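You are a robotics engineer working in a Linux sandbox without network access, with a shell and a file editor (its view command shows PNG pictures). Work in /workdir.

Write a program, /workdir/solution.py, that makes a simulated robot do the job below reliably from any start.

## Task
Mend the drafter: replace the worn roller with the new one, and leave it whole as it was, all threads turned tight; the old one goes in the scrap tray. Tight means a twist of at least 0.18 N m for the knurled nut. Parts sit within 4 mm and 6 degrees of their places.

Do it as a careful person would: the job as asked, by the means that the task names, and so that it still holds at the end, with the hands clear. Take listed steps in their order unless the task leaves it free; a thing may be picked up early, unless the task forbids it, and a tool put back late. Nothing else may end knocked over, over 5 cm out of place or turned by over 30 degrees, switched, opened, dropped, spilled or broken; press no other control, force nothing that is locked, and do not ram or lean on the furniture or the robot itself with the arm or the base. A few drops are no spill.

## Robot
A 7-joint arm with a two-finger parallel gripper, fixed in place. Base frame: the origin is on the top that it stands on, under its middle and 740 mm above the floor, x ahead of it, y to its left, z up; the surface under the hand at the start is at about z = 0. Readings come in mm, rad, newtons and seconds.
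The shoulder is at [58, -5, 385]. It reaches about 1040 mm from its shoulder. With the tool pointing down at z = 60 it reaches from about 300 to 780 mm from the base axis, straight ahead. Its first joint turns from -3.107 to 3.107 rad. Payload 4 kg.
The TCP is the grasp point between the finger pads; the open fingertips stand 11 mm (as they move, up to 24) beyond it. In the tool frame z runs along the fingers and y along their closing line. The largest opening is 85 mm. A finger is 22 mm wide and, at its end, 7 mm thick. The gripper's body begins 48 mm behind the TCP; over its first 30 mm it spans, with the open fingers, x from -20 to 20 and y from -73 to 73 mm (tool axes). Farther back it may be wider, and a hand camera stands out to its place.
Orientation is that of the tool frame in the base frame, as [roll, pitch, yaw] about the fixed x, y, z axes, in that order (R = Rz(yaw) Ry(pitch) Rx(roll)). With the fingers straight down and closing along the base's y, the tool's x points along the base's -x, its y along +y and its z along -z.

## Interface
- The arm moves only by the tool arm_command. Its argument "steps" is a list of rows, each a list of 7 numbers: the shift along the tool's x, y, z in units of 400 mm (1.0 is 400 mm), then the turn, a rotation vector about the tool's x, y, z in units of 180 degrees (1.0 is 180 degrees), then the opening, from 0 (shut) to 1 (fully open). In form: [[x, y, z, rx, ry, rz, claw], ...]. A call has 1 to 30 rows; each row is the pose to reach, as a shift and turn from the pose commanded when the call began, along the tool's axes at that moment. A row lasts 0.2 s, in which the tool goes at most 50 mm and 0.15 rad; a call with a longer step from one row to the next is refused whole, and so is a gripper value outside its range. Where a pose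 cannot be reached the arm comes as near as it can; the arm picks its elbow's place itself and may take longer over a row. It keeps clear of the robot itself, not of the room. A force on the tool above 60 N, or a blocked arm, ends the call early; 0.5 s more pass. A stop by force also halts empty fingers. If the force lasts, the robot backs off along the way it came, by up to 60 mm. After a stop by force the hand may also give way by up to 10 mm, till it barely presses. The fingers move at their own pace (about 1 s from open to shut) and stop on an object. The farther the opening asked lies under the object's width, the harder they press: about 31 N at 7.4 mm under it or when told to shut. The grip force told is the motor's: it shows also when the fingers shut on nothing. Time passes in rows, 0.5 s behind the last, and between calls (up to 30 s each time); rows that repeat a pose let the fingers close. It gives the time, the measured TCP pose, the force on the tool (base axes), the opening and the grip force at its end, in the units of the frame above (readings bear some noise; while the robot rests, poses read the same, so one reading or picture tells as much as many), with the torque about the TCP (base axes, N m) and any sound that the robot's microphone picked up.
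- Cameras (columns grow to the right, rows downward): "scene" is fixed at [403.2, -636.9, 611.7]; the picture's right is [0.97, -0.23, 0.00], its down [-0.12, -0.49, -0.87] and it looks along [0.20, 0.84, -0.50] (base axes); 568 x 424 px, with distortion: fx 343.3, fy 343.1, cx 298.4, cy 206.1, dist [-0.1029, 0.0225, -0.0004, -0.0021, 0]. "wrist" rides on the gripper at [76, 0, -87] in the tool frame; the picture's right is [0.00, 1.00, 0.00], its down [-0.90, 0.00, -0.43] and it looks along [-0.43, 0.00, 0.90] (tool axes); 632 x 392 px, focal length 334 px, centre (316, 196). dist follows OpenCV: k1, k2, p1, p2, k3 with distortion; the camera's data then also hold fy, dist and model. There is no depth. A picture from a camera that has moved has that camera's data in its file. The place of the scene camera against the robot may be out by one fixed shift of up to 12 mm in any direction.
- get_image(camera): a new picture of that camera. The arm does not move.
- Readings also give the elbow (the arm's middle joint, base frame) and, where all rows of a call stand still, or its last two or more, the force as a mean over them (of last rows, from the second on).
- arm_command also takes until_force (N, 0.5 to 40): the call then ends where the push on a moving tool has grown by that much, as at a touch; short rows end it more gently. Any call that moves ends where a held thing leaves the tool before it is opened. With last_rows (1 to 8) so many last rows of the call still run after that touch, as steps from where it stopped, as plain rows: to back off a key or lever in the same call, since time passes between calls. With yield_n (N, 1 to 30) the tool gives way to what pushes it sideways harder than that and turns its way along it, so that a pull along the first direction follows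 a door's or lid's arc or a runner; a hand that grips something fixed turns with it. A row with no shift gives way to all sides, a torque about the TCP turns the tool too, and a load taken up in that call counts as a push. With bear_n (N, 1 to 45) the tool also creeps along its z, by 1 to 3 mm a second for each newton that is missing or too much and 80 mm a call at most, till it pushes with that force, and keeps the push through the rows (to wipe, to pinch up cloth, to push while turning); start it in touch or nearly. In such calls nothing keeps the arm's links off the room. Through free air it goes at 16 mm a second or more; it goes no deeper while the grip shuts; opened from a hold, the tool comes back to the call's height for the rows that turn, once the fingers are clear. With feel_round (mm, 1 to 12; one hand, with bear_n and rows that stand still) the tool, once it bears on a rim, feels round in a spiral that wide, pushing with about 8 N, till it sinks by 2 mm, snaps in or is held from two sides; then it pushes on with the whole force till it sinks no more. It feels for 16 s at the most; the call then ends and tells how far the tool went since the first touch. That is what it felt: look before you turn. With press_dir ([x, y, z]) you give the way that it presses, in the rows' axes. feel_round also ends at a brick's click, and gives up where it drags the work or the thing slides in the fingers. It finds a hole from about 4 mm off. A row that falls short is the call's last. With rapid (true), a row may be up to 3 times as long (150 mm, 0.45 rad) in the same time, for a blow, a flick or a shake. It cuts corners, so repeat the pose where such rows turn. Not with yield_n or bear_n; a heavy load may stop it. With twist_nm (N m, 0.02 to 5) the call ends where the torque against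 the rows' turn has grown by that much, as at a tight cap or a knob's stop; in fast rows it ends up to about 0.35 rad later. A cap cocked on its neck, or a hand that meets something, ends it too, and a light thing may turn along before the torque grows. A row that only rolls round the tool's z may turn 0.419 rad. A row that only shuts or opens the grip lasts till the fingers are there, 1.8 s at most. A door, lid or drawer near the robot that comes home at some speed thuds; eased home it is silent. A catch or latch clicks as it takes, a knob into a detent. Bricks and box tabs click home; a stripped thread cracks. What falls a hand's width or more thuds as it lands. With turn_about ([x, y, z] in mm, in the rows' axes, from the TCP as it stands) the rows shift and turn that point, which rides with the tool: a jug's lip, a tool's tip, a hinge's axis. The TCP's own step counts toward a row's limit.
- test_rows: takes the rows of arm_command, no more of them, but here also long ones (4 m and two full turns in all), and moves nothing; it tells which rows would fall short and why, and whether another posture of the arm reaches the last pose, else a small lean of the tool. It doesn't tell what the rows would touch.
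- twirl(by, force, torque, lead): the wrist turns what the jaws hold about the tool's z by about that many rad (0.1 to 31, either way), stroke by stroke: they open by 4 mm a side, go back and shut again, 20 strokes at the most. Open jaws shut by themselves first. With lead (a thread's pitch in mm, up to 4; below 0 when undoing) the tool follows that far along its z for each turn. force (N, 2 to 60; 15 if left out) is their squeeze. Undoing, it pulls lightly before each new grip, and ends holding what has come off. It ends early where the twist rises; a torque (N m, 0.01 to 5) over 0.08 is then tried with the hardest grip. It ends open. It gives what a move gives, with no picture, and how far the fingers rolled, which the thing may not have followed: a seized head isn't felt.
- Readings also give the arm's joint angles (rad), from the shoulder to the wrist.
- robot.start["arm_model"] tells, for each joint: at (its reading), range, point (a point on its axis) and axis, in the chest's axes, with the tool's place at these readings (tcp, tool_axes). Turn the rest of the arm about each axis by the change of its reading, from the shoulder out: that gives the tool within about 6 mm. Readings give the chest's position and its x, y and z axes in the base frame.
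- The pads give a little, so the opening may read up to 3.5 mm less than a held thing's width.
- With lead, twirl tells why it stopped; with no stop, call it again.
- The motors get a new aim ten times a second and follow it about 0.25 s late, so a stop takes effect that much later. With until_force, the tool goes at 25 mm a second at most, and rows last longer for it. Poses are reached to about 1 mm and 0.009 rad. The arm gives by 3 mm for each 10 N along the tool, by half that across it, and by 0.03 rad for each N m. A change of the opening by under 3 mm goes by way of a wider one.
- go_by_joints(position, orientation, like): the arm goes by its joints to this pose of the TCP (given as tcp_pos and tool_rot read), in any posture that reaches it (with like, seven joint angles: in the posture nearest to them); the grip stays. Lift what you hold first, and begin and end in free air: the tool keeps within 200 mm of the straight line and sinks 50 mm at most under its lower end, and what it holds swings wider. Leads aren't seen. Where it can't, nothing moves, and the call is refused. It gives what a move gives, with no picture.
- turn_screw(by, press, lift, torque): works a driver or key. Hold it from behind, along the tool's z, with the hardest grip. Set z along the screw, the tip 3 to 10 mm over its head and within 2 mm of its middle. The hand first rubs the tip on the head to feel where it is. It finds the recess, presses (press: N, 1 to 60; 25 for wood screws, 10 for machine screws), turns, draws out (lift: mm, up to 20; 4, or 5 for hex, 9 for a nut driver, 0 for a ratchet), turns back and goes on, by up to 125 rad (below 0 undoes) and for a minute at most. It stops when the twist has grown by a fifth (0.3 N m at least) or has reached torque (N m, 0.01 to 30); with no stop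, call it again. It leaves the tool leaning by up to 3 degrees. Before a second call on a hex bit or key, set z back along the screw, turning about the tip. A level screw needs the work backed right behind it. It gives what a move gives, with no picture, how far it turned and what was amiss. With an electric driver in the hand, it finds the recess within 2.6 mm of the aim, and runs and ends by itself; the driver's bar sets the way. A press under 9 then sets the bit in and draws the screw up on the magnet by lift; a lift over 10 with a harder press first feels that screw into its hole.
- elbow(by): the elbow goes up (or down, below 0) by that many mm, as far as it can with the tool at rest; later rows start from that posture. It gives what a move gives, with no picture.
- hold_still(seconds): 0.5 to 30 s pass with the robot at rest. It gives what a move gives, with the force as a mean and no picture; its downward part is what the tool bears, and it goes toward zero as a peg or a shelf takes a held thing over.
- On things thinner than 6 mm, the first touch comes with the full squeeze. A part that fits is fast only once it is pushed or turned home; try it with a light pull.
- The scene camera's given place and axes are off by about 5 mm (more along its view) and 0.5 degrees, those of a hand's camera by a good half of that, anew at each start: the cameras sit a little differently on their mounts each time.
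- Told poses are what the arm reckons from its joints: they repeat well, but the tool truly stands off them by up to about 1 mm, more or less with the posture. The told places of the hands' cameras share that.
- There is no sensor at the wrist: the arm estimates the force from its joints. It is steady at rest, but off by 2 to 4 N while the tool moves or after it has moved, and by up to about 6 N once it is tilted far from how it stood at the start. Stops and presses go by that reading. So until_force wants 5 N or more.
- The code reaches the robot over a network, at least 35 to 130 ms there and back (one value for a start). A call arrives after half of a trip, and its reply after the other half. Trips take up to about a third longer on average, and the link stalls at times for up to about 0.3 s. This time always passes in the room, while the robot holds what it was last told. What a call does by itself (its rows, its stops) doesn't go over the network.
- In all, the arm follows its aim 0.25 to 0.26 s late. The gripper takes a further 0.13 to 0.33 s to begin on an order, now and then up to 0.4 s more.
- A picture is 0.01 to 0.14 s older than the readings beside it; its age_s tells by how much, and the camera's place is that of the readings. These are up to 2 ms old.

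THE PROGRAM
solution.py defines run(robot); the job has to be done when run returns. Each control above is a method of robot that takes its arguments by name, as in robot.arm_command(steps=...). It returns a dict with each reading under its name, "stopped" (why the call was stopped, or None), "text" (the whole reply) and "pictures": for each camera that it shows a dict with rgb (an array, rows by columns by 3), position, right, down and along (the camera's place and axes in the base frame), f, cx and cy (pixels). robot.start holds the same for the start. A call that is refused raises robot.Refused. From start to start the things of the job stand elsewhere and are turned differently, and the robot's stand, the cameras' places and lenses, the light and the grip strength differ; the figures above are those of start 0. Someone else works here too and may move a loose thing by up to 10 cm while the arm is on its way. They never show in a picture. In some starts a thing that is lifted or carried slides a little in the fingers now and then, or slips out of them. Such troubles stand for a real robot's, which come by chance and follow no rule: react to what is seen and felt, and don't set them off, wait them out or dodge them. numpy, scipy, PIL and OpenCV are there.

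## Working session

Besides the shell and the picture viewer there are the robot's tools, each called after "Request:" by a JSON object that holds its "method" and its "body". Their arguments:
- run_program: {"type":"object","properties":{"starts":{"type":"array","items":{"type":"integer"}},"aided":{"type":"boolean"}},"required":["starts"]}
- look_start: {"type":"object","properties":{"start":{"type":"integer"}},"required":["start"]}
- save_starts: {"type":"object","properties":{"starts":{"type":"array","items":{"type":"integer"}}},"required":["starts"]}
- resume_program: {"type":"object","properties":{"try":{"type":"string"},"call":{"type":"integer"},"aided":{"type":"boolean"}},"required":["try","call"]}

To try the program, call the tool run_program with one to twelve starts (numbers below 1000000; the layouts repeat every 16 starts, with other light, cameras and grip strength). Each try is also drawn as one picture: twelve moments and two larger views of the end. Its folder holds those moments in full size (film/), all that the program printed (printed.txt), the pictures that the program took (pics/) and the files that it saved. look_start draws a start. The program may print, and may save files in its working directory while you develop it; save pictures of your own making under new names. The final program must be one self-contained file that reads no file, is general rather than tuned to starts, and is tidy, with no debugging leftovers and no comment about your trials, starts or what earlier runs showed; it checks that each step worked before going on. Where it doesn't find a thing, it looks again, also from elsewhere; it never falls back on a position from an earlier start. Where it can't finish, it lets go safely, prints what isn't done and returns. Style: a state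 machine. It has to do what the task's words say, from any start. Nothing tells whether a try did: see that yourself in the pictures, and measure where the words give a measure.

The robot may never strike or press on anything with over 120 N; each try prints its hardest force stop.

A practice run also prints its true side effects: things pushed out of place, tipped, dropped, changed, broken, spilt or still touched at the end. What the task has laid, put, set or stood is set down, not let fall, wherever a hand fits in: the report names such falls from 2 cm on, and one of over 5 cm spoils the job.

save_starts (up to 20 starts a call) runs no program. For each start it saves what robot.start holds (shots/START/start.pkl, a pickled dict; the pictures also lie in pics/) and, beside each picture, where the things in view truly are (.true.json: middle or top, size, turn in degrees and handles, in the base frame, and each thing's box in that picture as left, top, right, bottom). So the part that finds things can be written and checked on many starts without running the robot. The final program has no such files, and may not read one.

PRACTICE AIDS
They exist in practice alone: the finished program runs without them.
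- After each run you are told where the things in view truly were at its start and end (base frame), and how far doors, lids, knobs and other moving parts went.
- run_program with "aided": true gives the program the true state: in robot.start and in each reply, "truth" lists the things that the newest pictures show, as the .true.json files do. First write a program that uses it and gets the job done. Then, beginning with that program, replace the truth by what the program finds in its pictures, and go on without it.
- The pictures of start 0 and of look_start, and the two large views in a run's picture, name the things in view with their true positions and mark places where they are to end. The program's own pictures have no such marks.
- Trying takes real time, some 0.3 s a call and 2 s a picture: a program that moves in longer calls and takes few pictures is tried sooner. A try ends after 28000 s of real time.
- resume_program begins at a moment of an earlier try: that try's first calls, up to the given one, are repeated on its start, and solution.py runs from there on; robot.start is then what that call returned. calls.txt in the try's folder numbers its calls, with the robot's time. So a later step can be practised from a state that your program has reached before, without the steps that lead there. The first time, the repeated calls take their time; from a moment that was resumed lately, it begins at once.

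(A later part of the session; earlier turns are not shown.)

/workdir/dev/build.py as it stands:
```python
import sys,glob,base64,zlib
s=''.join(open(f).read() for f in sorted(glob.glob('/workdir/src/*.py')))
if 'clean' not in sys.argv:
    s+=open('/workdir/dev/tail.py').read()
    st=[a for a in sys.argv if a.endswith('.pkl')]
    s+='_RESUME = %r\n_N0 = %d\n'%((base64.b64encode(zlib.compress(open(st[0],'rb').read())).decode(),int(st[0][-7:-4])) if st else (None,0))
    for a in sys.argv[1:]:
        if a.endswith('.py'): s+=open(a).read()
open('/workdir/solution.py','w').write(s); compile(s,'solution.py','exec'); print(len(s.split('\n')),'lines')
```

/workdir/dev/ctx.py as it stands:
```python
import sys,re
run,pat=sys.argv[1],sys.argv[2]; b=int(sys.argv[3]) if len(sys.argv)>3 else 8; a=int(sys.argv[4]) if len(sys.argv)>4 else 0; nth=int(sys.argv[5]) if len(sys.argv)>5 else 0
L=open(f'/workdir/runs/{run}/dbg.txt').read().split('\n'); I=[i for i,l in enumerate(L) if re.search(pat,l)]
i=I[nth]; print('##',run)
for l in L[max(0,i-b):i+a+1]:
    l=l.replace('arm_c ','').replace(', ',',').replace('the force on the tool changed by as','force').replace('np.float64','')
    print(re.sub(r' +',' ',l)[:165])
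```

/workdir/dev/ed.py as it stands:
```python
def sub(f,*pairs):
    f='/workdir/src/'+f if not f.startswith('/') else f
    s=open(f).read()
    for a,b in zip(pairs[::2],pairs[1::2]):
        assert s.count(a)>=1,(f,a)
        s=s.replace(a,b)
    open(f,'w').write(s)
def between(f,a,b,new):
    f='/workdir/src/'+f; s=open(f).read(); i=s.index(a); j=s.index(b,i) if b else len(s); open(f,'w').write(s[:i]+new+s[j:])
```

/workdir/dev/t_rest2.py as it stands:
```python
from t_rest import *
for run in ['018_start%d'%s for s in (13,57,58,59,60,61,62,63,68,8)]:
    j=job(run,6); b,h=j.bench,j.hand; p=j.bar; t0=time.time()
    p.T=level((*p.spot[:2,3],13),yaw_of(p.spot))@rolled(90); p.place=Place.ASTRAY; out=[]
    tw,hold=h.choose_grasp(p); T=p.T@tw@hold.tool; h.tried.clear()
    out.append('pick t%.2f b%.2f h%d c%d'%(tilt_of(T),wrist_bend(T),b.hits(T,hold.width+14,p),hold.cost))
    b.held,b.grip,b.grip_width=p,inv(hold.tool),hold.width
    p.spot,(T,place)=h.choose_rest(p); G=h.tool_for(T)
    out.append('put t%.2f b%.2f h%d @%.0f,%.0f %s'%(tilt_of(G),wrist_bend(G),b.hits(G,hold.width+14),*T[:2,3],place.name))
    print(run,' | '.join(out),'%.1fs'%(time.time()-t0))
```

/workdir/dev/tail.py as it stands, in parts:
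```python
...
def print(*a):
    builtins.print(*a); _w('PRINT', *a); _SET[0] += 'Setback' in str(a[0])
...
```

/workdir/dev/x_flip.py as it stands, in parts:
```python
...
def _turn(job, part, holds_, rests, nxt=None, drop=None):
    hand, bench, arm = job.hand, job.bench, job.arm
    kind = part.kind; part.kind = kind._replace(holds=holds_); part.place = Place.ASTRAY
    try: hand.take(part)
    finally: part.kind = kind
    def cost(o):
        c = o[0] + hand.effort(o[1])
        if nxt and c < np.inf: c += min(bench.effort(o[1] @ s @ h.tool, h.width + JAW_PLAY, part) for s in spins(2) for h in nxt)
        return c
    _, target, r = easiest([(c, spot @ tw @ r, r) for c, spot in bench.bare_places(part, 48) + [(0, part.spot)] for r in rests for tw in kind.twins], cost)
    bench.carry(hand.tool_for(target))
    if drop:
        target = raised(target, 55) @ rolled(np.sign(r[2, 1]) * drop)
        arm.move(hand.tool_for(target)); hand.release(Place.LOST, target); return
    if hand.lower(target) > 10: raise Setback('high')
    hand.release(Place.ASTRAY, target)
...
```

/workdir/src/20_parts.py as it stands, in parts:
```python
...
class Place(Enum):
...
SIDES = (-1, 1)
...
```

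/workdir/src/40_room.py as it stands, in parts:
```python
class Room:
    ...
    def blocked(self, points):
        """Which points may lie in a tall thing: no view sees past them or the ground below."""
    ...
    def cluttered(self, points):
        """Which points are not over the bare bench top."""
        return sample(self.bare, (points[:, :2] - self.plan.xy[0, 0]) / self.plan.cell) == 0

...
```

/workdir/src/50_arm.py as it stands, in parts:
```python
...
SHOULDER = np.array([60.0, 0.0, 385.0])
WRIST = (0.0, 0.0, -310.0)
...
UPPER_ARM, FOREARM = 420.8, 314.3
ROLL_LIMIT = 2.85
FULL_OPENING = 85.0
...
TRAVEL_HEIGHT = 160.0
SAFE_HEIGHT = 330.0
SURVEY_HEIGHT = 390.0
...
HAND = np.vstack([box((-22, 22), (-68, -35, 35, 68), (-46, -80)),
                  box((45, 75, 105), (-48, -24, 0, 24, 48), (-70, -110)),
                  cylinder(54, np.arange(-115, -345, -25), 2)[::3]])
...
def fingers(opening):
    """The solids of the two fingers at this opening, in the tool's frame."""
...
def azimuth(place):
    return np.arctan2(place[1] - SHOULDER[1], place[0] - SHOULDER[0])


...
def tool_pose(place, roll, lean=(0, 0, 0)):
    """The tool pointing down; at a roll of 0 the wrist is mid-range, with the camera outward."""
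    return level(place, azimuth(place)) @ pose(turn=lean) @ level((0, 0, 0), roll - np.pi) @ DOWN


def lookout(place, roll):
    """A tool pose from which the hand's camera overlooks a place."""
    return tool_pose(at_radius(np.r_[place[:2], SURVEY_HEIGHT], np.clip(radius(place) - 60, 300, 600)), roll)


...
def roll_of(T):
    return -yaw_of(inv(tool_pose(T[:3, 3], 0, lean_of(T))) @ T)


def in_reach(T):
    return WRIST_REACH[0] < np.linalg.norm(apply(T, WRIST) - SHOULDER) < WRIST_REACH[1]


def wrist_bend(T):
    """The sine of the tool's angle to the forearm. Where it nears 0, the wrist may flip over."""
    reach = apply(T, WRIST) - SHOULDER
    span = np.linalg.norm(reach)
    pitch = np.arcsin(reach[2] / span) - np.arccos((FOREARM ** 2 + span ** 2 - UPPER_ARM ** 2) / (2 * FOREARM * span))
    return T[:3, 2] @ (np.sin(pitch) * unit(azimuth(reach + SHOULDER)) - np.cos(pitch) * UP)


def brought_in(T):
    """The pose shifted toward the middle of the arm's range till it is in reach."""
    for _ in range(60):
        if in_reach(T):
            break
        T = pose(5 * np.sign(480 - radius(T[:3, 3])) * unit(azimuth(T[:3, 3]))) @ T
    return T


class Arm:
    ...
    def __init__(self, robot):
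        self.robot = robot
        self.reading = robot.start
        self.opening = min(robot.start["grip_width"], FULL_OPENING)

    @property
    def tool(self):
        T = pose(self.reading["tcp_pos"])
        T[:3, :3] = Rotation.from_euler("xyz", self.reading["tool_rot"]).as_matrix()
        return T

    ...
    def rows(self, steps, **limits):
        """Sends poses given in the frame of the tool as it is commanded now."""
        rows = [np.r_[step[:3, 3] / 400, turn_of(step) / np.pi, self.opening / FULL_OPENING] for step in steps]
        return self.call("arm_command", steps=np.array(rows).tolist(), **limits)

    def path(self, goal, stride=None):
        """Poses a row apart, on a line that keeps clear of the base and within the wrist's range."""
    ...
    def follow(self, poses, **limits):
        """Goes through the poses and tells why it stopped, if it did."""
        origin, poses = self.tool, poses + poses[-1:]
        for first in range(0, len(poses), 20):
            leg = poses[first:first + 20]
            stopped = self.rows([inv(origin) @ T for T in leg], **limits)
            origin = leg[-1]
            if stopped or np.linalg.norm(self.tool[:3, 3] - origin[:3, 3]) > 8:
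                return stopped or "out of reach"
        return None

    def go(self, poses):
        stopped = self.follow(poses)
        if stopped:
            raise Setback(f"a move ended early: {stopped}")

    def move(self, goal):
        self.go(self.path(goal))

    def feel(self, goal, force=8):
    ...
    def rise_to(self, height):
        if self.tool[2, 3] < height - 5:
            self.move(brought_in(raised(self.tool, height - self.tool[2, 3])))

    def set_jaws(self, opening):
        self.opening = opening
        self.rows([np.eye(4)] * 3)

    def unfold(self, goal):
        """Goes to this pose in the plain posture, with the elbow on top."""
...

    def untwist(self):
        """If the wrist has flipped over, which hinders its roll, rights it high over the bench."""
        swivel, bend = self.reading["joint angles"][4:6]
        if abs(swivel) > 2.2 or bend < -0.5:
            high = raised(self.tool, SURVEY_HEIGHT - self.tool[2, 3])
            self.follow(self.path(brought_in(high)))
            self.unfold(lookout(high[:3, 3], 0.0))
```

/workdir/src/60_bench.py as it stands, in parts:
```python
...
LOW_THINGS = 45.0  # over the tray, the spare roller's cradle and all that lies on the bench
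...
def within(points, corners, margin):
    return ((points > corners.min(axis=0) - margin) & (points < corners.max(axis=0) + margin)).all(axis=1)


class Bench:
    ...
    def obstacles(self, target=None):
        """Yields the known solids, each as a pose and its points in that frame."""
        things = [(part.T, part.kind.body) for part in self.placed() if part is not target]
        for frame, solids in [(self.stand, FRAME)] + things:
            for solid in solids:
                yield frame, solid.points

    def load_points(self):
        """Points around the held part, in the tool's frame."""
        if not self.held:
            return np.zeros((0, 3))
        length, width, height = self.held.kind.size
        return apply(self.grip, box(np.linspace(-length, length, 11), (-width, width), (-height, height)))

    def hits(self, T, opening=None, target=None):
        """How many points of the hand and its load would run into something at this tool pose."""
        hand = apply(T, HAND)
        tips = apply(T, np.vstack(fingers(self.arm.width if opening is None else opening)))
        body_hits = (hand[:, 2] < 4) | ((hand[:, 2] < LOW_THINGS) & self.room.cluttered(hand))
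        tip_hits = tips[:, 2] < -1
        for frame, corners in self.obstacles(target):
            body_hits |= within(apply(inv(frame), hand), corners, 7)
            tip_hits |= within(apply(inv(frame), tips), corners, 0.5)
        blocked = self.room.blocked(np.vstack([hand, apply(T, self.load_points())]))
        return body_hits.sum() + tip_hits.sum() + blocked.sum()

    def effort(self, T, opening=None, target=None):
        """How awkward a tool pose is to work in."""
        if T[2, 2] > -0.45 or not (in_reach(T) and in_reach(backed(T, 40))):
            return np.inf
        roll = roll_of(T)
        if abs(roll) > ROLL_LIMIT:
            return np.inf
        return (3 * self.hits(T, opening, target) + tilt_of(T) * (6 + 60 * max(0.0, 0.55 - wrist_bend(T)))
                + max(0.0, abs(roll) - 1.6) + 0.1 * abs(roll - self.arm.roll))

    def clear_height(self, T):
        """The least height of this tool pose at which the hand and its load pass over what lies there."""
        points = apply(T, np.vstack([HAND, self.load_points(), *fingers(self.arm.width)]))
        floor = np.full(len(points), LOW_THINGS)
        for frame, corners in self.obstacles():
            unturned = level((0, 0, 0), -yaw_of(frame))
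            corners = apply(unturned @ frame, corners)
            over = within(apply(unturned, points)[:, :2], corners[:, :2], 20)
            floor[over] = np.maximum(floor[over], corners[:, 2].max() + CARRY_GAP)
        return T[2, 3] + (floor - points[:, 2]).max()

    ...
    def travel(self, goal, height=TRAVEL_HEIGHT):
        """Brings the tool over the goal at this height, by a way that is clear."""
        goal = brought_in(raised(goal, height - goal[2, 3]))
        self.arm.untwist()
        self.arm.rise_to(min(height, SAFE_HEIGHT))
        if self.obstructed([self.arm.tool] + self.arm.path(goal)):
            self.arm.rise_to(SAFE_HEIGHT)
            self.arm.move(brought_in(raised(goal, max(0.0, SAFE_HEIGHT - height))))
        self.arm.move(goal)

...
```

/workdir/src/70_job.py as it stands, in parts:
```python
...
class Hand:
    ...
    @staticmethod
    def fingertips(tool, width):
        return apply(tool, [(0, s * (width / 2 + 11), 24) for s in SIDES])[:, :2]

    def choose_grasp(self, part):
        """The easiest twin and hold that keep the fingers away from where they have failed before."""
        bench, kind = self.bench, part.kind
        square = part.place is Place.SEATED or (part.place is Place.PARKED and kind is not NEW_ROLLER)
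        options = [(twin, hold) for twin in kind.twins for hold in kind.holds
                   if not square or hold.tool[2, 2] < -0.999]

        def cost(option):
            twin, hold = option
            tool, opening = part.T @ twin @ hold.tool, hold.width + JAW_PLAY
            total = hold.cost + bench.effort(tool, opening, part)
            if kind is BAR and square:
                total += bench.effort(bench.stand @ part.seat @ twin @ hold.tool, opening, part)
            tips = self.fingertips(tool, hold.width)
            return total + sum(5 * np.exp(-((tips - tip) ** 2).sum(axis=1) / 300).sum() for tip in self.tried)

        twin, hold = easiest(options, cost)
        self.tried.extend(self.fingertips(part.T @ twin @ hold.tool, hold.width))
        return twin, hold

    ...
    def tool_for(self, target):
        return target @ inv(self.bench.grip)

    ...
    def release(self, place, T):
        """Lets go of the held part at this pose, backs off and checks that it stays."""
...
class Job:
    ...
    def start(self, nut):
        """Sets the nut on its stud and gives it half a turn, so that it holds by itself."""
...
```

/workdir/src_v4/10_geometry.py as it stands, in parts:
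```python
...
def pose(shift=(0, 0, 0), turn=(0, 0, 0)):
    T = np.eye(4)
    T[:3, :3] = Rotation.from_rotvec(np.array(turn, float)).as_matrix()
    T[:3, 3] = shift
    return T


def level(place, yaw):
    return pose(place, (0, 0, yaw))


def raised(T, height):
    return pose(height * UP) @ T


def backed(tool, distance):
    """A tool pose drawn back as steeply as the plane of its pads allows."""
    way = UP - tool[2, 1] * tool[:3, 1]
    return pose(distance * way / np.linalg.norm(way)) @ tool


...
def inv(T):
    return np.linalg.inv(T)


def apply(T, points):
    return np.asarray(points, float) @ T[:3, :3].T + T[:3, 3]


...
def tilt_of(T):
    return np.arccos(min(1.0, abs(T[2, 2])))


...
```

```bash
cd /workdir; python3 - <<'E'
import sys; sys.path.insert(0,'dev')
from ed import *
between('50_arm.py','def wrist_bend','def brought_in','''def against_forearm(T):
    """The way the tool points, in axes with x along the forearm and z toward the elbow's outside."""
    reach = apply(T, WRIST) - SHOULDER
    span = np.linalg.norm(reach)
    at_wrist = np.arccos(np.clip((FOREARM ** 2 + span ** 2 - UPPER_ARM ** 2) / (2 * FOREARM * span), -1, 1))
    forearm = level((0, 0, 0), azimuth(reach + SHOULDER)) @ pose(turn=(0, at_wrist - np.arcsin(reach[2] / span), 0))
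    return apply(inv(forearm), T[:3, 2])


''')
sub('50_arm.py','''def in_reach(T):''','''def straightened(T, height):
    """The tool pointing down at this height, with the same roll."""
    return brought_in(tool_pose(np.r_[T[:2, 3], height], roll_of(T)))


def in_reach(T):''',
'''        self.opening = min(robot.start["grip_width"], FULL_OPENING)
''','''        self.opening = min(robot.start["grip_width"], FULL_OPENING)
        self.stalled = False
''','''            if stopped or np.linalg.norm(self.tool[:3, 3] - origin[:3, 3]) > 8:
                return stopped or "out of reach"
''','''            if stopped:
                return stopped
            if np.linalg.norm(self.tool[:3, 3] - origin[:3, 3]) > 8:
                self.stalled = True
                return "out of reach"
''','''        if self.tool[2, 3] < height - 5:
            self.move(brought_in(raised(self.tool, height - self.tool[2, 3])))
''','''        """Goes straight up. Above the travel height the tool also straightens."""
        rise = min(height, TRAVEL_HEIGHT) - self.tool[2, 3]
        if rise > 5:
            self.move(brought_in(raised(self.tool, rise)))
        if self.tool[2, 3] < height - 10:
            self.move(straightened(self.tool, height))
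''')
between('50_arm.py','    def untwist',None,'''    def untwist(self):
        """After a stall, or if shoulder or wrist have flipped over, unfolds the arm high over the bench."""
        _, _, swing, _, swivel, bend, _ = self.reading["joint angles"]
        if self.stalled or abs(swing) > 2.0 or abs(swivel) > 2.2 or bend < -0.5:
            self.follow(self.path(straightened(self.tool, SURVEY_HEIGHT)))
            self.unfold(lookout(self.tool[:3, 3], 0.0))
            self.stalled = False
''')
between('60_bench.py','    def hits(self','    def clear_height','''    def hits(self, T, opening=None, target=None):
        """How many points of the hand and its load may run into something; sure ones count fourfold."""
        hand = apply(T, HAND)
        tips = apply(T, np.vstack(fingers(self.arm.width if opening is None else opening)))
        hand_hits, tip_hits = hand[:, 2] < 4, tips[:, 2] < -1
        for frame, corners in self.obstacles(target):
            hand_hits |= within(apply(inv(frame), hand), corners, 7)
            tip_hits |= within(apply(inv(frame), tips), corners, 0.5)
        low = (hand[:, 2] < LOW_THINGS) & self.room.cluttered(hand)
        tall = self.room.blocked(np.vstack([hand, tips[2::9], apply(T, self.load_points())]))
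        return 4 * (hand_hits.sum() + tip_hits.sum()) + low.sum() + tall.sum()

    def effort(self, T, opening=None, target=None):
        """How awkward a tool pose is to work in."""
        if T[2, 2] > -0.45 or not (in_reach(T) and in_reach(backed(T, 40))):
            return np.inf
        roll = roll_of(T)
        if abs(roll) > ROLL_LIMIT or against_forearm(raised(T, TRAVEL_HEIGHT - T[2, 3]))[0] < -0.4:
            return np.inf
        stretched = max(0.0, 0.55 + against_forearm(T)[2])  # a straight wrist is apt to flip over
        return (2.5 * self.hits(T, opening, target) + tilt_of(T) * (6 + 60 * stretched)
                + max(0.0, abs(roll) - 1.6) + 0.1 * abs(roll - self.arm.roll))

''')
sub('60_bench.py','''            self.arm.move(brought_in(raised(goal, max(0.0, SAFE_HEIGHT - height))))
''','''            self.arm.move(straightened(goal, max(height, SAFE_HEIGHT)))
''')
sub('70_job.py','''    def fingertips(tool, width):
        return apply(tool, [(0, s * (width / 2 + 11), 24) for s in SIDES])[:, :2]
''','''    def marks(tool, width):
        """Where the fingertips and the camera are, seen from above."""
        return apply(tool, [(0, s * (width / 2 + 11), 24) for s in SIDES] + [(90, 0, -90)])[:, :2]
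''','that keep the fingers away from where they have failed before','that keep the hand away from where it has failed before',
'''            tips = self.fingertips(tool, hold.width)
            return total + sum(5 * np.exp(-((tips - tip) ** 2).sum(axis=1) / 300).sum() for tip in self.tried)
''','''            marks = self.marks(tool, hold.width)
            return total + sum(5 * np.exp(-((marks - mark) ** 2).sum(axis=1) / 300).sum() for mark in self.tried)
''','self.tried.extend(self.fingertips(','self.tried.extend(self.marks(')
sub('/workdir/dev/t_rest.py','wrist_bend(','(lambda T:-against_forearm(T)[2])(')
sub('/workdir/dev/t_rest2.py','wrist_bend(','(lambda T:-against_forearm(T)[2])(')
E
cd dev; python3 - <<'E'
from lib import *
print(np.vstack(fingers(40))[2::9])
T=tool_pose(np.array([500.,100,160]),0.3); print(against_forearm(T))
E
python3 t_rest.py; python3 t_rest2.py
```

```text
[[-11.   -20.    22.48]
 [  0.   -28.    22.48]
 [-11.    20.    22.48]
 [  0.    28.    22.48]
 [-18.   -38.    -9.52]
 [ 18.   -38.   -22.52]
 [-18.    20.    -9.52]
 [ 18.    20.   -22.52]
 [ 20.    73.   -48.  ]]
[ 0.79 -0.   -0.62]
018_start13 pick t0.52 b0.19 h2 c40 | put t1.05 b0.75 h3 @428,-80 | pick t0.52 b0.18 h0 c8 | put t1.05 b0.92 h2 @428,-80 4.0s
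018_start28 pick t0.52 b0.75 h0 c40 | put t1.05 b0.50 h2 @291,285 | pick t0.52 b0.45 h3 c8 | put t1.05 b0.67 h0 @243,381 5.8s
018_start57 pick t0.52 b0.90 h10 c40 | put t1.05 b0.43 h0 @381,78 | pick t0.52 b0.44 h4 c8 | put t1.05 b0.83 h1 @381,30 5.2s
018_start58 pick t1.05 b0.66 h3 c36 | put t0.52 b0.38 h1 @57,-395 | pick t1.05 b0.63 h0 c8 | put t0.52 b0.65 h0 @9,-299 5.3s
018_start59 pick t0.52 b0.85 h3 c40 | put t1.05 b0.63 h0 @383,-6 | pick t0.52 b0.25 h0 c8 | put t1.05 b0.62 h0 @383,-6 4.3s
018_start60 pick t1.05 b0.88 h0 c36 | put t0.52 b0.26 h3 @387,-5 | pick t1.05 b0.62 h0 c8 | put t0.52 b0.74 h0 @387,-5 4.9s
018_start61 pick t0.52 b0.19 h10 c40 | put t1.05 b0.75 h3 @431,-80 | pick t0.52 b0.19 h0 c8 | put t1.05 b0.91 h2 @431,-80 4.4s
018_start62 pick t1.05 b0.92 h6 c36 | put t0.52 b0.83 h3 @723,-31 | pick t0.52 b0.78 h4 c8 | put t1.05 b0.55 h3 @675,-79 4.4s
018_start63 pick t0.52 b0.94 h5 c40 | put t1.05 b0.55 h1 @436,-33 | pick t0.52 b0.42 h5 c8 | put t1.05 b0.55 h1 @436,-33 4.8s
018_start68 pick t0.52 b0.81 h0 c40 | put t1.05 b0.60 h3 @396,9 | pick t0.52 b0.30 h2 c8 | put t1.05 b0.97 h0 @396,9 5.4s
018_start8 pick t0.52 b0.72 h1 c40 | put t1.05 b0.57 h4 @442,524 | pick t0.52 b0.84 h0 c8 | put t1.05 b0.68 h0 @10,476 4.1s
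018_start13 pick t0.00 b0.76 h0 c8 | put t1.01 b0.52 h22 @716,-176 LOST 0.7s
018_start57 pick t0.00 b0.13 h0 c8 | put t1.01 b0.59 h19 @669,-66 LOST 2.6s
018_start58 pick t0.00 b0.65 h0 c8 | put t1.01 b0.60 h22 @9,-299 LOST 1.5s
018_start59 pick t0.00 b0.25 h0 c8 | put t1.01 b0.31 h16 @383,-54 LOST 5.2s
018_start60 pick t0.00 b0.51 h0 c8 | put t1.01 b0.85 h17 @435,-53 LOST 3.0s
018_start61 pick t0.00 b0.77 h0 c8 | put t1.01 b0.87 h27 @383,-176 LOST 0.6s
018_start62 pick t0.00 b0.41 h0 c8 | put t1.01 b0.58 h21 @675,-79 LOST 1.8s
018_start63 pick t0.00 b0.48 h0 c8 | put t1.01 b0.77 h16 @388,15 LOST 2.8s
018_start68 pick t0.00 b0.55 h0 c8 | put t1.01 b0.87 h21 @492,9 LOST 2.2s
018_start8 pick t0.00 b0.77 h0 c8 | put t1.01 b0.31 h22 @-86,428 LOST 0.6s
```

```bash
cd /workdir; python3 - <<'E'
import sys; sys.path.insert(0,'dev')
from ed import *
sub('/workdir/dev/x_flip.py',"arm.move(hand.tool_for(target)); hand.release(Place.LOST, target); return",
"arm.move(hand.tool_for(target)); arm.set_jaws(60); arm.rows([pose((0, 0, -70))] * 3, rapid=True); hand.release(Place.LOST, target); return",
"target = raised(target, 55)","target = raised(target, 62)")
E
python3 dev/build.py dev/x_flip.py; python3 -c "import solution"
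```

```text
1792 lines
```

Request:
{"method": "run_program", "body": {"starts": [3,13,60,62,8,2,4,7,9,11], "aided": true}}

```text
start 3: the program ran to its end; ended at 928 s after 527 calls; force stops 0; side effects: none; picture: runs/021_start3/film.png
truly, at the start (base frame, mm): drafter stand middle [492.0, 235.0, 49.0], turned 33.0 degrees; roller middle [450.0, 208.0, 62.0], turned 33.0 degrees; roller middle [359.0, 368.0, 14.0], turned 44.0 degrees; roller middle [534.0, 262.0, 62.0], turned 33.0 degrees; weighting arm middle [492.0, 235.0, 80.0], turned 33.0 degrees; knurled nut middle [413.0, 184.0, 98.0], turned 33.0 degrees; knurled nut middle [571.0, 286.0, 98.0], turned 33.0 degrees; worn roller middle [492.0, 235.0, 62.0], turned 33.0 degrees; draft scrap top [544.0, 515.0, 4.0], turned 61.0 degrees; drafter leaflet middle [165.0, 489.0, 133.0], turned 50.0 degrees; spare roller board middle [183.0, 117.0, 17.0], turned 59.0 degrees
truly, at the end (base frame, mm): drafter stand middle [492.0, 235.0, 49.0], turned 33.0 degrees; roller middle [450.0, 208.0, 62.0], turned 33.0 degrees; roller middle [492.0, 235.0, 62.0], turned 32.0 degrees; roller middle [534.0, 262.0, 62.0], turned 33.0 degrees; weighting arm middle [493.0, 236.0, 80.0], turned 33.0 degrees; knurled nut middle [185.0, 267.0, 8.0], turned -75.0 degrees; knurled nut middle [439.0, 397.0, 8.0], turned -167.0 degrees; worn roller middle [547.0, 512.0, 18.0], turned 61.0 degrees; draft scrap top [545.0, 516.0, 4.0], turned 61.0 degrees; drafter leaflet middle [149.0, 490.0, 133.0], turned 44.0 degrees; spare roller board middle [183.0, 117.0, 17.0], turned 59.0 degrees
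injection: the near nut is not where it should be
The near nut is lying or held awkwardly.
injection: a move ended early: stopped in row 3: the arm was blocked (forearm on something outside); the commanded pose is now the measured one
Setback (start the thread of the near nut): the thread did not take
Setback (start the thread of the near nut): the thread did not take
Setback (start the thread of the near nut): the thread did not take
Setback (start the thread of the near nut): the thread did not take
Setback (start the thread of the near nut): the thread did not take
Setback (start the thread of the near nut): the thread did not take
Setback (start the thread of the near nut): the thread did not take
Setback (start the thread of the near nut): the thread did not take
Setback (start the thread of the near nut): the thread did not take
Not done: could not start the thread of the near nut, nor do the steps after it.
The roller is in its place on the stand.
The worn roller is in the tray.
The roller is in its place on the stand.
The weighting arm is in its place on the stand.
The near nut is lying ready on the bench.
The far nut is lying ready on the bench.
The new roller is in its place on the stand.

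start 13: the program ran to its end; ended at 418 s after 215 calls; force stops 0; side effects: none; picture: runs/021_start13/film.png
truly, at the start (base frame, mm): drafter stand middle [590.0, -14.0, 49.0], turned -20.0 degrees; roller middle [543.0, 3.0, 62.0], turned -20.0 degrees; roller middle [359.0, -46.0, 20.0], turned 27.0 degrees; roller middle [637.0, -31.0, 62.0], turned -20.0 degrees; weighting arm middle [590.0, -14.0, 80.0], turned -20.0 degrees; knurled nut middle [502.0, 18.0, 98.0], turned -20.0 degrees; knurled nut middle [679.0, -45.0, 98.0], turned -20.0 degrees; worn roller middle [590.0, -14.0, 62.0], turned -20.0 degrees; draft scrap top [846.0, 28.0, 4.0], turned 0.0 degrees
truly, at the end (base frame, mm): drafter stand middle [590.0, -14.0, 49.0], turned -20.0 degrees; roller middle [543.0, 3.0, 62.0], turned -20.0 degrees; roller middle [359.0, -46.0, 20.0], turned 27.0 degrees; roller middle [637.0, -31.0, 62.0], turned -20.0 degrees; weighting arm middle [590.0, -14.0, 80.0], turned -20.0 degrees; knurled nut middle [427.0, 16.0, 15.0], turned -31.0 degrees; knurled nut middle [679.0, -45.0, 98.0], turned -20.0 degrees; worn roller middle [590.0, -14.0, 62.0], turned -20.0 degrees; draft scrap top [846.0, 28.0, 4.0], turned 0.0 degrees; spare roller board middle [298.0, 34.0, 17.0], turned 5.0 degrees; drafter leaflet middle [562.0, 306.0, 133.0], turned 7.0 degrees
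solution.py:1705: UserWarning: Gimbal lock detected. Setting third angle to zero since it is not possible to uniquely determine all angles.
  r = old(self, *a, **k); after(self, r, *a); return r
injection: high
Setback (set aside the near nut): something is in the way of the fingers at the near nut
Setback (set aside the near nut): something is in the way of the fingers at the near nut
Setback (set aside the near nut): something is in the way of the fingers at the near nut
Setback (set aside the near nut): something is in the way of the fingers at the near nut
Setback (set aside the near nut): something is in the way of the fingers at the near nut
Setback (set aside the near nut): something is in the way of the fingers at the near nut
Not done: could not set aside the near nut, nor do the steps after it.
The roller is in its place on the stand.
The worn roller is in its place on the stand.
The roller is in its place on the stand.
The weighting arm is in its place on the stand.
The near nut is lying or held awkwardly.
The far nut is in its place on the stand.
The new roller is lying ready on the bench.

start 60: the program ran to its end; ended at 1171 s after 658 calls; force stops 0; side effects: none; picture: runs/021_start60/film.png
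truly, at the start (base frame, mm): drafter stand middle [550.0, 110.0, 49.0], turned -4.0 degrees; roller middle [500.0, 114.0, 62.0], turned -4.0 degrees; roller middle [310.0, 49.0, 23.0], turned 99.0 degrees; roller middle [599.0, 107.0, 62.0], turned -4.0 degrees; weighting arm middle [550.0, 110.0, 80.0], turned -4.0 degrees; knurled nut middle [456.0, 117.0, 98.0], turned -4.0 degrees; knurled nut middle [643.0, 104.0, 98.0], turned -4.0 degrees; worn roller middle [550.0, 110.0, 62.0], turned -4.0 degrees; draft scrap top [822.0, 123.0, 4.0], turned -2.0 degrees; spare roller board middle [307.0, 132.0, 17.0], turned -16.0 degrees; drafter leaflet middle [553.0, 404.0, 133.0], turned 9.0 degrees; scrap tray middle [822.0, 123.0, 16.0], turned -2.0 degrees
truly, at the end (base frame, mm): drafter stand middle [545.0, 133.0, 49.0], turned -15.0 degrees; roller middle [497.0, 146.0, 62.0], turned -15.0 degrees; roller middle [545.0, 133.0, 62.0], turned 164.0 degrees; roller middle [593.0, 120.0, 62.0], turned -15.0 degrees; weighting arm middle [545.0, 132.0, 80.0], turned -15.0 degrees; knurled nut middle [454.0, 158.0, 98.0], turned 72.0 degrees; knurled nut middle [636.0, 108.0, 98.0], turned -121.0 degrees; worn roller middle [806.0, 125.0, 18.0], turned -2.0 degrees; draft scrap top [823.0, 124.0, 4.0], turned -2.0 degrees; drafter leaflet middle [553.0, 404.0, 133.0], turned 9.0 degrees; spare roller board middle [307.0, 132.0, 17.0], turned -16.0 degrees
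solution.py:1705: UserWarning: Gimbal lock detected. Setting third angle to zero since it is not possible to uniquely determine all angles.
  r = old(self, *a, **k); after(self, r, *a); return r
The near nut is lying or held awkwardly.
injection: a move ended early: out of reach
The weighting arm is lying or held awkwardly.
Setback (scrap the worn roller): the drafter was not where it had been
The near nut bore a twist of 0.37 N m.
The far nut bore a twist of 0.39 N m.
Done: the new roller is in, both nuts are tight and the worn roller is in the tray.

start 62: the program ran to its end; ended at 491 s after 250 calls; force stops 0; side effects: none; picture: runs/021_start62/film.png
truly, at the start (base frame, mm): drafter stand middle [501.0, 34.0, 49.0], turned 38.0 degrees; roller middle [462.0, 3.0, 62.0], turned 38.0 degrees; roller middle [311.0, 68.0, 14.0], turned -168.0 degrees; roller middle [540.0, 65.0, 62.0], turned 38.0 degrees; weighting arm middle [501.0, 34.0, 80.0], turned 38.0 degrees; knurled nut middle [427.0, -24.0, 98.0], turned 38.0 degrees; knurled nut middle [575.0, 92.0, 98.0], turned 38.0 degrees; worn roller middle [501.0, 34.0, 62.0], turned 38.0 degrees; draft scrap top [752.0, 126.0, 4.0], turned -8.0 degrees; drafter leaflet middle [498.0, 377.0, 133.0], turned 5.0 degrees
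truly, at the end (base frame, mm): drafter stand middle [501.0, 34.0, 49.0], turned 38.0 degrees; roller middle [462.0, 3.0, 62.0], turned 38.0 degrees; roller middle [311.0, 68.0, 14.0], turned -168.0 degrees; roller middle [540.0, 65.0, 62.0], turned 38.0 degrees; weighting arm middle [736.0, -86.0, 10.0], turned -12.0 degrees; knurled nut middle [435.0, 209.0, 8.0], turned 139.0 degrees; knurled nut middle [592.0, 208.0, 8.0], turned 147.0 degrees; worn roller middle [501.0, 34.0, 62.0], turned 38.0 degrees; draft scrap top [754.0, 134.0, 4.0], turned -9.0 degrees; scrap tray middle [754.0, 134.0, 16.0], turned -9.0 degrees
injection: high
injection: a move ended early: out of reach
The weighting arm is lying or held awkwardly.
Setback (set aside the weighting arm): the place is out of reach
Setback (set aside the weighting arm): the place is out of reach
Setback (set aside the weighting arm): the place is out of reach
Setback (set aside the weighting arm): the place is out of reach
Setback (set aside the weighting arm): the place is out of reach
Setback (set aside the weighting arm): the place is out of reach
Setback (set aside the weighting arm): the place is out of reach
Setback (set aside the weighting arm): the place is out of reach
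Not done: could not set aside the weighting arm, nor do the steps after it.
The roller is in its place on the stand.
The worn roller is in its place on the stand.
The roller is in its place on the stand.
The weighting arm is lying or held awkwardly.
The near nut is lying ready on the bench.
The far nut is lying ready on the bench.
The new roller is lying ready on the bench.

start 8: the program ran to its end; ended at 598 s after 312 calls; force stops 0; side effects: none; picture: runs/021_start8/film.png
truly, at the start (base frame, mm): drafter stand middle [315.0, 399.0, 49.0], turned 34.0 degrees; roller middle [273.0, 371.0, 62.0], turned 34.0 degrees; roller middle [108.0, 434.0, 18.0], turned 140.0 degrees; roller middle [356.0, 427.0, 62.0], turned 34.0 degrees; weighting arm middle [315.0, 399.0, 80.0], turned 34.0 degrees; knurled nut middle [237.0, 346.0, 98.0], turned 34.0 degrees; knurled nut middle [393.0, 451.0, 98.0], turned 34.0 degrees; worn roller middle [315.0, 399.0, 62.0], turned 34.0 degrees; draft scrap top [486.0, 631.0, 4.0], turned -134.0 degrees; spare roller board middle [88.0, 326.0, 17.0], turned 56.0 degrees; drafter leaflet middle [93.0, 724.0, 133.0], turned 54.0 degrees
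truly, at the end (base frame, mm): drafter stand middle [315.0, 399.0, 49.0], turned 34.0 degrees; roller middle [273.0, 371.0, 62.0], turned 34.0 degrees; roller middle [108.0, 434.0, 18.0], turned 140.0 degrees; roller middle [356.0, 427.0, 62.0], turned 34.0 degrees; weighting arm middle [257.0, 645.0, 10.0], turned 97.0 degrees; knurled nut middle [262.0, 213.0, 8.0], turned 165.0 degrees; knurled nut middle [514.0, 452.0, 8.0], turned 179.0 degrees; worn roller middle [315.0, 399.0, 62.0], turned 34.0 degrees; draft scrap top [487.0, 632.0, 4.0], turned -134.0 degrees; drafter leaflet middle [90.0, 725.0, 133.0], turned 55.0 degrees; scrap tray middle [487.0, 632.0, 16.0], turned -134.0 degrees; spare roller board middle [88.0, 326.0, 17.0], turned 56.0 degrees
Setback (set aside the near nut): the near nut is not between the fingers
The near nut is lying or held awkwardly.
injection: the part slipped out of the fingers
The near nut is lying or held awkwardly.
Setback (set aside the near nut): something is in the way of the fingers at the near nut
injection: a move ended early: out of reach
The weighting arm is lying or held awkwardly.
Setback (set aside the weighting arm): the place is out of reach
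Setback (set aside the weighting arm): the place is out of reach
Setback (set aside the weighting arm): the place is out of reach
Setback (set aside the weighting arm): the place is out of reach
Setback (set aside the weighting arm): the place is out of reach
Setback (set aside the weighting arm): the place is out of reach
Setback (set aside the weighting arm): the place is out of reach
Setback (set aside the weighting arm): the place is out of reach
DEV ABORT

start 2: the program ran to its end; ended at 1272 s after 669 calls; force stops 0; side effects: none; picture: runs/021_start2/film.png
truly, at the start (base frame, mm): drafter stand middle [348.0, 465.0, 49.0], turned -18.0 degrees; roller middle [300.0, 481.0, 62.0], turned -18.0 degrees; roller middle [129.0, 428.0, 14.0], turned -144.0 degrees; roller middle [395.0, 450.0, 62.0], turned -18.0 degrees; weighting arm middle [348.0, 465.0, 80.0], turned -18.0 degrees; knurled nut middle [258.0, 494.0, 98.0], turned -18.0 degrees; knurled nut middle [437.0, 437.0, 98.0], turned -18.0 degrees; worn roller middle [348.0, 465.0, 62.0], turned -18.0 degrees; draft scrap top [446.0, 692.0, 4.0], turned 47.0 degrees; spare roller board middle [86.0, 322.0, 17.0], turned 38.0 degrees; drafter leaflet middle [87.0, 738.0, 133.0], turned 31.0 degrees
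truly, at the end (base frame, mm): drafter stand middle [348.0, 466.0, 49.0], turned -18.0 degrees; roller middle [300.0, 481.0, 62.0], turned -18.0 degrees; roller middle [347.0, 465.0, 62.0], turned 162.0 degrees; roller middle [395.0, 450.0, 62.0], turned -18.0 degrees; weighting arm middle [347.0, 465.0, 80.0], turned -18.0 degrees; knurled nut middle [258.0, 494.0, 98.0], turned -36.0 degrees; knurled nut middle [437.0, 437.0, 98.0], turned 97.0 degrees; worn roller middle [436.0, 683.0, 18.0], turned 48.0 degrees; draft scrap top [446.0, 693.0, 4.0], turned 47.0 degrees
solution.py:1705: UserWarning: Gimbal lock detected. Setting third angle to zero since it is not possible to uniquely determine all angles.
  r = old(self, *a, **k); after(self, r, *a); return r
injection: a move ended early: stopped in row 1: the held thing left the tool; the commanded pose is now the measured one
The near nut is lying or held awkwardly.
The weighting arm is lying or held awkwardly.
Setback (set aside the weighting arm): the weighting arm is not where it should be
The weighting arm is lying or held awkwardly.
The near nut bore a twist of 0.38 N m.
The far nut bore a twist of 0.42 N m.
Done: the new roller is in, both nuts are tight and the worn roller is in the tray.

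start 4: the program ran to its end; ended at 1141 s after 615 calls; force stops 0; side effects: none; picture: runs/021_start4/film.png
truly, at the start (base frame, mm): drafter stand middle [557.0, 171.0, 49.0], turned 14.0 degrees; roller middle [509.0, 159.0, 62.0], turned 14.0 degrees; roller middle [223.0, 187.0, 20.0], turned -125.0 degrees; roller middle [606.0, 183.0, 62.0], turned 14.0 degrees; weighting arm middle [557.0, 171.0, 80.0], turned 14.0 degrees; knurled nut middle [466.0, 148.0, 98.0], turned 14.0 degrees; knurled nut middle [649.0, 194.0, 98.0], turned 14.0 degrees; worn roller middle [557.0, 171.0, 62.0], turned 14.0 degrees; draft scrap top [814.0, 134.0, 4.0], turned -14.0 degrees; drafter leaflet middle [548.0, 409.0, 133.0], turned 5.0 degrees; spare roller board middle [296.0, 138.0, 17.0], turned 9.0 degrees
truly, at the end (base frame, mm): drafter stand middle [558.0, 171.0, 49.0], turned 14.0 degrees; roller middle [509.0, 159.0, 62.0], turned 14.0 degrees; roller middle [558.0, 170.0, 62.0], turned -166.0 degrees; roller middle [606.0, 183.0, 62.0], turned 14.0 degrees; weighting arm middle [558.0, 170.0, 80.0], turned 14.0 degrees; knurled nut middle [466.0, 148.0, 98.0], turned -166.0 degrees; knurled nut middle [649.0, 193.0, 98.0], turned -88.0 degrees; worn roller middle [801.0, 135.0, 18.0], turned -14.0 degrees; draft scrap top [815.0, 134.0, 4.0], turned -14.0 degrees; drafter leaflet middle [548.0, 409.0, 133.0], turned 5.0 degrees; spare roller board middle [296.0, 138.0, 17.0], turned 8.0 degrees
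solution.py:1705: UserWarning: Gimbal lock detected. Setting third angle to zero since it is not possible to uniquely determine all angles.
  r = old(self, *a, **k); after(self, r, *a); return r
The near nut is lying or held awkwardly.
injection: a move ended early: out of reach
The weighting arm is lying or held awkwardly.
The near nut bore a twist of 0.52 N m.
The far nut bore a twist of 0.48 N m.
Done: the new roller is in, both nuts are tight and the worn roller is in the tray.

start 7: the program ran to its end; ended at 820 s after 423 calls; force stops 0; side effects: none; picture: runs/021_start7/film.png
truly, at the start (base frame, mm): drafter stand middle [480.0, 148.0, 49.0], turned 27.0 degrees; roller middle [435.0, 125.0, 62.0], turned 27.0 degrees; roller middle [310.0, 187.0, 14.0], turned 180.0 degrees; roller middle [525.0, 170.0, 62.0], turned 27.0 degrees; weighting arm middle [480.0, 148.0, 80.0], turned 27.0 degrees; knurled nut middle [396.0, 105.0, 98.0], turned 27.0 degrees; knurled nut middle [564.0, 190.0, 98.0], turned 27.0 degrees; worn roller middle [480.0, 148.0, 62.0], turned 27.0 degrees; draft scrap top [749.0, 143.0, 4.0], turned 24.0 degrees; scrap tray middle [749.0, 143.0, 16.0], turned 24.0 degrees
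truly, at the end (base frame, mm): drafter stand middle [480.0, 147.0, 49.0], turned 27.0 degrees; roller middle [435.0, 125.0, 62.0], turned 27.0 degrees; roller middle [310.0, 187.0, 14.0], turned 180.0 degrees; roller middle [525.0, 170.0, 62.0], turned 27.0 degrees; weighting arm middle [577.0, 89.0, 10.0], turned 24.0 degrees; knurled nut middle [655.0, 76.0, 8.0], turned 42.0 degrees; knurled nut middle [612.0, -52.0, 8.0], turned 163.0 degrees; worn roller middle [480.0, 147.0, 62.0], turned 27.0 degrees; draft scrap top [749.0, 143.0, 4.0], turned 24.0 degrees; scrap tray middle [749.0, 143.0, 16.0], turned 24.0 degrees; drafter leaflet middle [490.0, 412.0, 133.0], turned -2.0 degrees
solution.py:1705: UserWarning: Gimbal lock detected. Setting third angle to zero since it is not possible to uniquely determine all angles.
  r = old(self, *a, **k); after(self, r, *a); return r
The near nut is lying or held awkwardly.
Setback (set aside the weighting arm): the part slipped out of the fingers
The weighting arm is in its place on the stand.
injection: a move ended early: out of reach
The weighting arm is lying or held awkwardly.
Setback (set aside the weighting arm): a move ended early: stopped in row 8: the held thing left the tool; the commanded pose is now the measured one
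The weighting arm is lying or held awkwardly.
Setback (set aside the weighting arm): something is in the way of the fingers at the weighting arm
Setback (set aside the weighting arm): something is in the way of the fingers at the weighting arm
Setback (set aside the weighting arm): something is in the way of the fingers at the weighting arm
Setback (set aside the weighting arm): something is in the way of the fingers at the weighting arm
Setback (set aside the weighting arm): something is in the way of the fingers at the weighting arm
Setback (set aside the weighting arm): something is in the way of the fingers at the weighting arm
Setback (set aside the weighting arm): something is in the way of the fingers at the weighting arm
Not done: could not set aside the weighting arm, nor do the steps after it.
The roller is in its place on the stand.
The worn roller is in its place on the stand.
The roller is in its place on the stand.
The weighting arm is lying or held awkwardly.
The near nut is lying ready on the bench.
The far nut is lying ready on the bench.
The new roller is lying ready on the bench.

start 9: the program ran to its end; ended at 616 s after 311 calls; force stops 0; side effects: none; picture: runs/021_start9/film.png
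truly, at the start (base frame, mm): drafter stand middle [544.0, 97.0, 49.0], turned -38.0 degrees; roller middle [505.0, 127.0, 62.0], turned -38.0 degrees; roller middle [295.0, 227.0, 20.0], turned -159.0 degrees; roller middle [584.0, 66.0, 62.0], turned -38.0 degrees; weighting arm middle [544.0, 97.0, 80.0], turned -38.0 degrees; knurled nut middle [471.0, 155.0, 98.0], turned -38.0 degrees; knurled nut middle [618.0, 38.0, 98.0], turned -38.0 degrees; worn roller middle [544.0, 97.0, 62.0], turned -38.0 degrees; draft scrap top [799.0, 148.0, 4.0], turned 2.0 degrees; drafter leaflet middle [485.0, 432.0, 133.0], turned 3.0 degrees; spare roller board middle [262.0, 134.0, 17.0], turned -4.0 degrees
truly, at the end (base frame, mm): drafter stand middle [544.0, 97.0, 49.0], turned -38.0 degrees; roller middle [505.0, 127.0, 62.0], turned -38.0 degrees; roller middle [295.0, 227.0, 20.0], turned -159.0 degrees; roller middle [584.0, 66.0, 62.0], turned -38.0 degrees; weighting arm middle [402.0, -95.0, 10.0], turned -13.0 degrees; knurled nut middle [383.0, 30.0, 8.0], turned 17.0 degrees; knurled nut middle [731.0, -17.0, 8.0], turned 132.0 degrees; worn roller middle [544.0, 97.0, 62.0], turned -38.0 degrees; draft scrap top [800.0, 158.0, 4.0], turned -1.0 degrees; spare roller board middle [262.0, 134.0, 17.0], turned -4.0 degrees
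solution.py:1705: UserWarning: Gimbal lock detected. Setting third angle to zero since it is not possible to uniquely determine all angles.
  r = old(self, *a, **k); after(self, r, *a); return r
The near nut is lying or held awkwardly.
The weighting arm is lying or held awkwardly.
Setback (set aside the weighting arm): the place is out of reach
Setback (set aside the weighting arm): the place is out of reach
Setback (set aside the weighting arm): the place is out of reach
Setback (set aside the weighting arm): the place is out of reach
Setback (set aside the weighting arm): the place is out of reach
Setback (set aside the weighting arm): the place is out of reach
Setback (set aside the weighting arm): the place is out of reach
Setback (set aside the weighting arm): the place is out of reach
Not done: could not set aside the weighting arm, nor do the steps after it.
The roller is in its place on the stand.
The worn roller is in its place on the stand.
The roller is in its place on the stand.
The weighting arm is lying or held awkwardly.
The near nut is lying ready on the bench.
The far nut is lying ready on the bench.
The new roller is lying ready on the bench.

start 11: the program ran to its end; ended at 1214 s after 646 calls; force stops 0; side effects: none; picture: runs/021_start11/film.png
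truly, at the start (base frame, mm): drafter stand middle [546.0, 109.0, 49.0], turned -55.0 degrees; roller middle [517.0, 150.0, 62.0], turned -55.0 degrees; roller middle [304.0, 213.0, 20.0], turned 76.0 degrees; roller middle [574.0, 68.0, 62.0], turned -55.0 degrees; weighting arm middle [546.0, 109.0, 80.0], turned -55.0 degrees; knurled nut middle [492.0, 186.0, 98.0], turned -55.0 degrees; knurled nut middle [599.0, 32.0, 98.0], turned -55.0 degrees; worn roller middle [546.0, 109.0, 62.0], turned -55.0 degrees; draft scrap top [776.0, 95.0, 4.0], turned 18.0 degrees; drafter leaflet middle [492.0, 404.0, 133.0], turned 10.0 degrees
truly, at the end (base frame, mm): drafter stand middle [555.0, 128.0, 49.0], turned -66.0 degrees; roller middle [534.0, 173.0, 62.0], turned -66.0 degrees; roller middle [555.0, 128.0, 62.0], turned 114.0 degrees; roller middle [576.0, 83.0, 62.0], turned -66.0 degrees; weighting arm middle [555.0, 128.0, 80.0], turned -66.0 degrees; knurled nut middle [516.0, 214.0, 98.0], turned -2.0 degrees; knurled nut middle [594.0, 43.0, 98.0], turned 165.0 degrees; worn roller middle [762.0, 90.0, 18.0], turned -162.0 degrees; draft scrap top [777.0, 95.0, 4.0], turned 18.0 degrees; drafter leaflet middle [492.0, 404.0, 133.0], turned 10.0 degrees
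injection: a move ended early: stopped in row 12: the held thing left the tool; the commanded pose is now the measured one
The near nut is lying or held awkwardly.
Setback (set aside the near nut): something is in the way of the fingers at the near nut
Setback (set aside the near nut): something is in the way of the fingers at the near nut
Setback (set aside the near nut): something is in the way of the fingers at the near nut
solution.py:1705: UserWarning: Gimbal lock detected. Setting third angle to zero since it is not possible to uniquely determine all angles.
  r = old(self, *a, **k); after(self, r, *a); return r
Setback (set aside the near nut): the part slipped out of the fingers
The near nut is lying or held awkwardly.
injection: a move ended early: out of reach
The weighting arm is lying or held awkwardly.
Setback (scrap the worn roller): the drafter was not where it had been
The near nut bore a twist of 0.63 N m.
The far nut bore a twist of 0.83 N m.
Done: the new roller is in, both nuts are tight and the worn roller is in the tray.
```

```bash
cd /workdir; grep -n -E "INJECT|PRINT|=====|grasp|lower gap|settle" runs/021_start3/dbg.txt | cut -c1-140 | sed -n 4,36p; python3 dev/ctx.py 021_start3 "did not take" 26 0 0 | grep -v -E "fit 1" | cut -c1-130
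```

```text
116:===== PARK near nut call 84
127:    lower gap -0.29649368446933266 off (0.4 0.3 -0.3 | -0.0 -0.1 0.2)
135:INJECT near nut
136:    grasp (240.7 294.8 27.9 | 0.0 -30.1 -120.0) rel (-8.0 0.0 19.8 | 0.0 -30.0 0.0) hits 2
158:    lower gap 0.6050155800006305 off (-0.6 -6.5 17.0 | 0.2 -0.8 -0.3)
164:PRINT injection: the near nut is not where it should be
166:INJECTED
167:===== FIND near nut call 115
187:    settle 0.71 (376.0 39.6 13.2 | -180.0 88.7 124.9) guess (378.7 38.0 11.0 | 0.0 0.0 40.0)
188:PRINT The near nut is lying or held awkwardly.
189:===== PARK near nut call 131
190:    grasp (384.5 27.4 27.6 | 0.0 -31.3 124.9) rel (14.7 0.0 14.5 | 0.0 60.0 0.0) hits 5
209:    lower gap -1.242710794717862 off (0.9 -0.4 -1.2 | -0.0 0.4 -0.1)
217:===== UNSCREW far nut call 149
218:    grasp (572.9 284.1 117.7 | 0.1 -0.0 -57.8) rel (0.0 0.0 19.5 | 0.0 -0.0 0.0) hits 0
294:===== PARK far nut call 216
305:    lower gap 0.3496854782265828 off (0.2 0.2 0.3 | -0.1 0.2 -0.3)
313:===== PARK weighting arm call 225
314:    grasp (516.3 250.0 102.3 | -0.0 0.1 -147.7) rel (-28.0 0.0 22.0 | 0.0 -0.0 0.0) hits 0
339:    lower gap -1.0017473749921635 off (-0.1 0.9 -1.0 | 0.1 -0.3 0.1)
347:INJECT weighting arm
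348:    grasp (318.5 180.4 32.1 | -0.0 0.2 -59.9) rel (-28.0 0.0 22.0 | 0.0 -0.0 0.0) hits 0
365:PRINT injection: a move ended early: stopped in row 3: the arm was blocked (forearm on something outside); the commanded pose is now the
367:INJECTED
368:===== PARK weighting arm call 255
378:    lower gap -1.1700018763843048 off (0.2 0.3 -1.2 | 0.1 -0.2 -0.1)
386:===== SCRAP worn roller call 263
387:    grasp (493.1 234.4 77.4 | -0.2 0.0 122.3) rel (0.0 0.0 15.0 | 0.0 -0.0 0.0) hits 0
411:    lower gap 1.9599625129294225 off (-0.1 0.1 2.0 | -0.0 0.0 0.2)
418:===== SEAT new roller call 282
419:    grasp (362.0 367.1 28.7 | 0.0 1.2 133.9) rel (0.0 0.0 15.0 | 0.0 -0.0 0.0) hits 0
454:    lower gap 0.09132957425973842 off (0.2 -0.1 0.1 | -0.1 0.5 -0.0)
462:===== SEAT weighting arm call 302
## 021_start3
330 t618 n5 uf [192.8,264.2,36.3] roll -1.10 tilt 0.003 F [0.0,1.0,-0.9] M 0.25 w 28.9 30.8 
331 t622 n16 [414.6,182.4,147.0] roll 1.22 tilt 0.003 F [-0.5,-0.3,-1.4] M 0.06 w 28.9 31.2 
332 pic wrist true in hand knurled nut [-3.5 -0.1 19. ] tilt 180
 grip (0.1 0.0 20.4 | 0.0 0.0 0.0)
333 t623 n2 [413.2,183.0,139.1] roll 1.23 tilt 0.004 F [-0.1,0.8,-1.5] M 0.21 w 28.9 30.7 
334 pic wrist true in hand knurled nut [-4.1 0.2 19.1] tilt 180
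 grip (0.1 0.0 20.4 | 0.0 0.0 0.0)
335 t624 n2 [413.7,184.3,133.3] roll 1.22 tilt 0.005 F [1.5,1.1,0.1] M 0.09 w 28.9 31.0 
336 t625 n2 [413.9,182.8,130.7] roll 1.22 tilt 0.004 F [1.3,0.7,-1.2] M 0.14 w 28.9 30.6 
337 t627 n10 uf [414.0,182.6,123.8] roll 1.22 tilt 0.004 F [0.4,-0.1,0.1] M 0.04 w 28.9 30.9 stopped in row 5: force much a 
338 t628 n7 uf [414.3,183.4,123.7] roll 1.22 tilt 0.006 F [-0.3,0.1,0.4] M 0.07 w 28.9 30.9 stopped in row 3: force much a 
339 t629 n7 uf [414.0,182.9,123.7] roll 1.22 tilt 0.006 F [0.2,-0.4,1.0] M 0.04 w 28.9 30.6 stopped in row 3: force much a 
 lower gap 4.760440868492324 off (0.5 0.1 4.8 | 0.0 0.2 -0.2)
340 t634 n23 [414.0,182.2,122.5] roll -1.63 tilt 0.003 F [1.5,-1.3,1.9] M 0.21 w 28.9 30.2 
341 t635 n1 [413.2,182.7,123.1] roll -1.63 tilt 0.003 F [2.5,-0.7,-1.0] M 0.19 w 28.9 30.3 
342 t636 n2 [414.2,183.5,127.0] roll -1.63 tilt 0.003 F [1.4,0.4,-1.7] M 0.23 w 28.9 31.1 
PRINT Setback (start the thread of the near nut): the thread did not take
```

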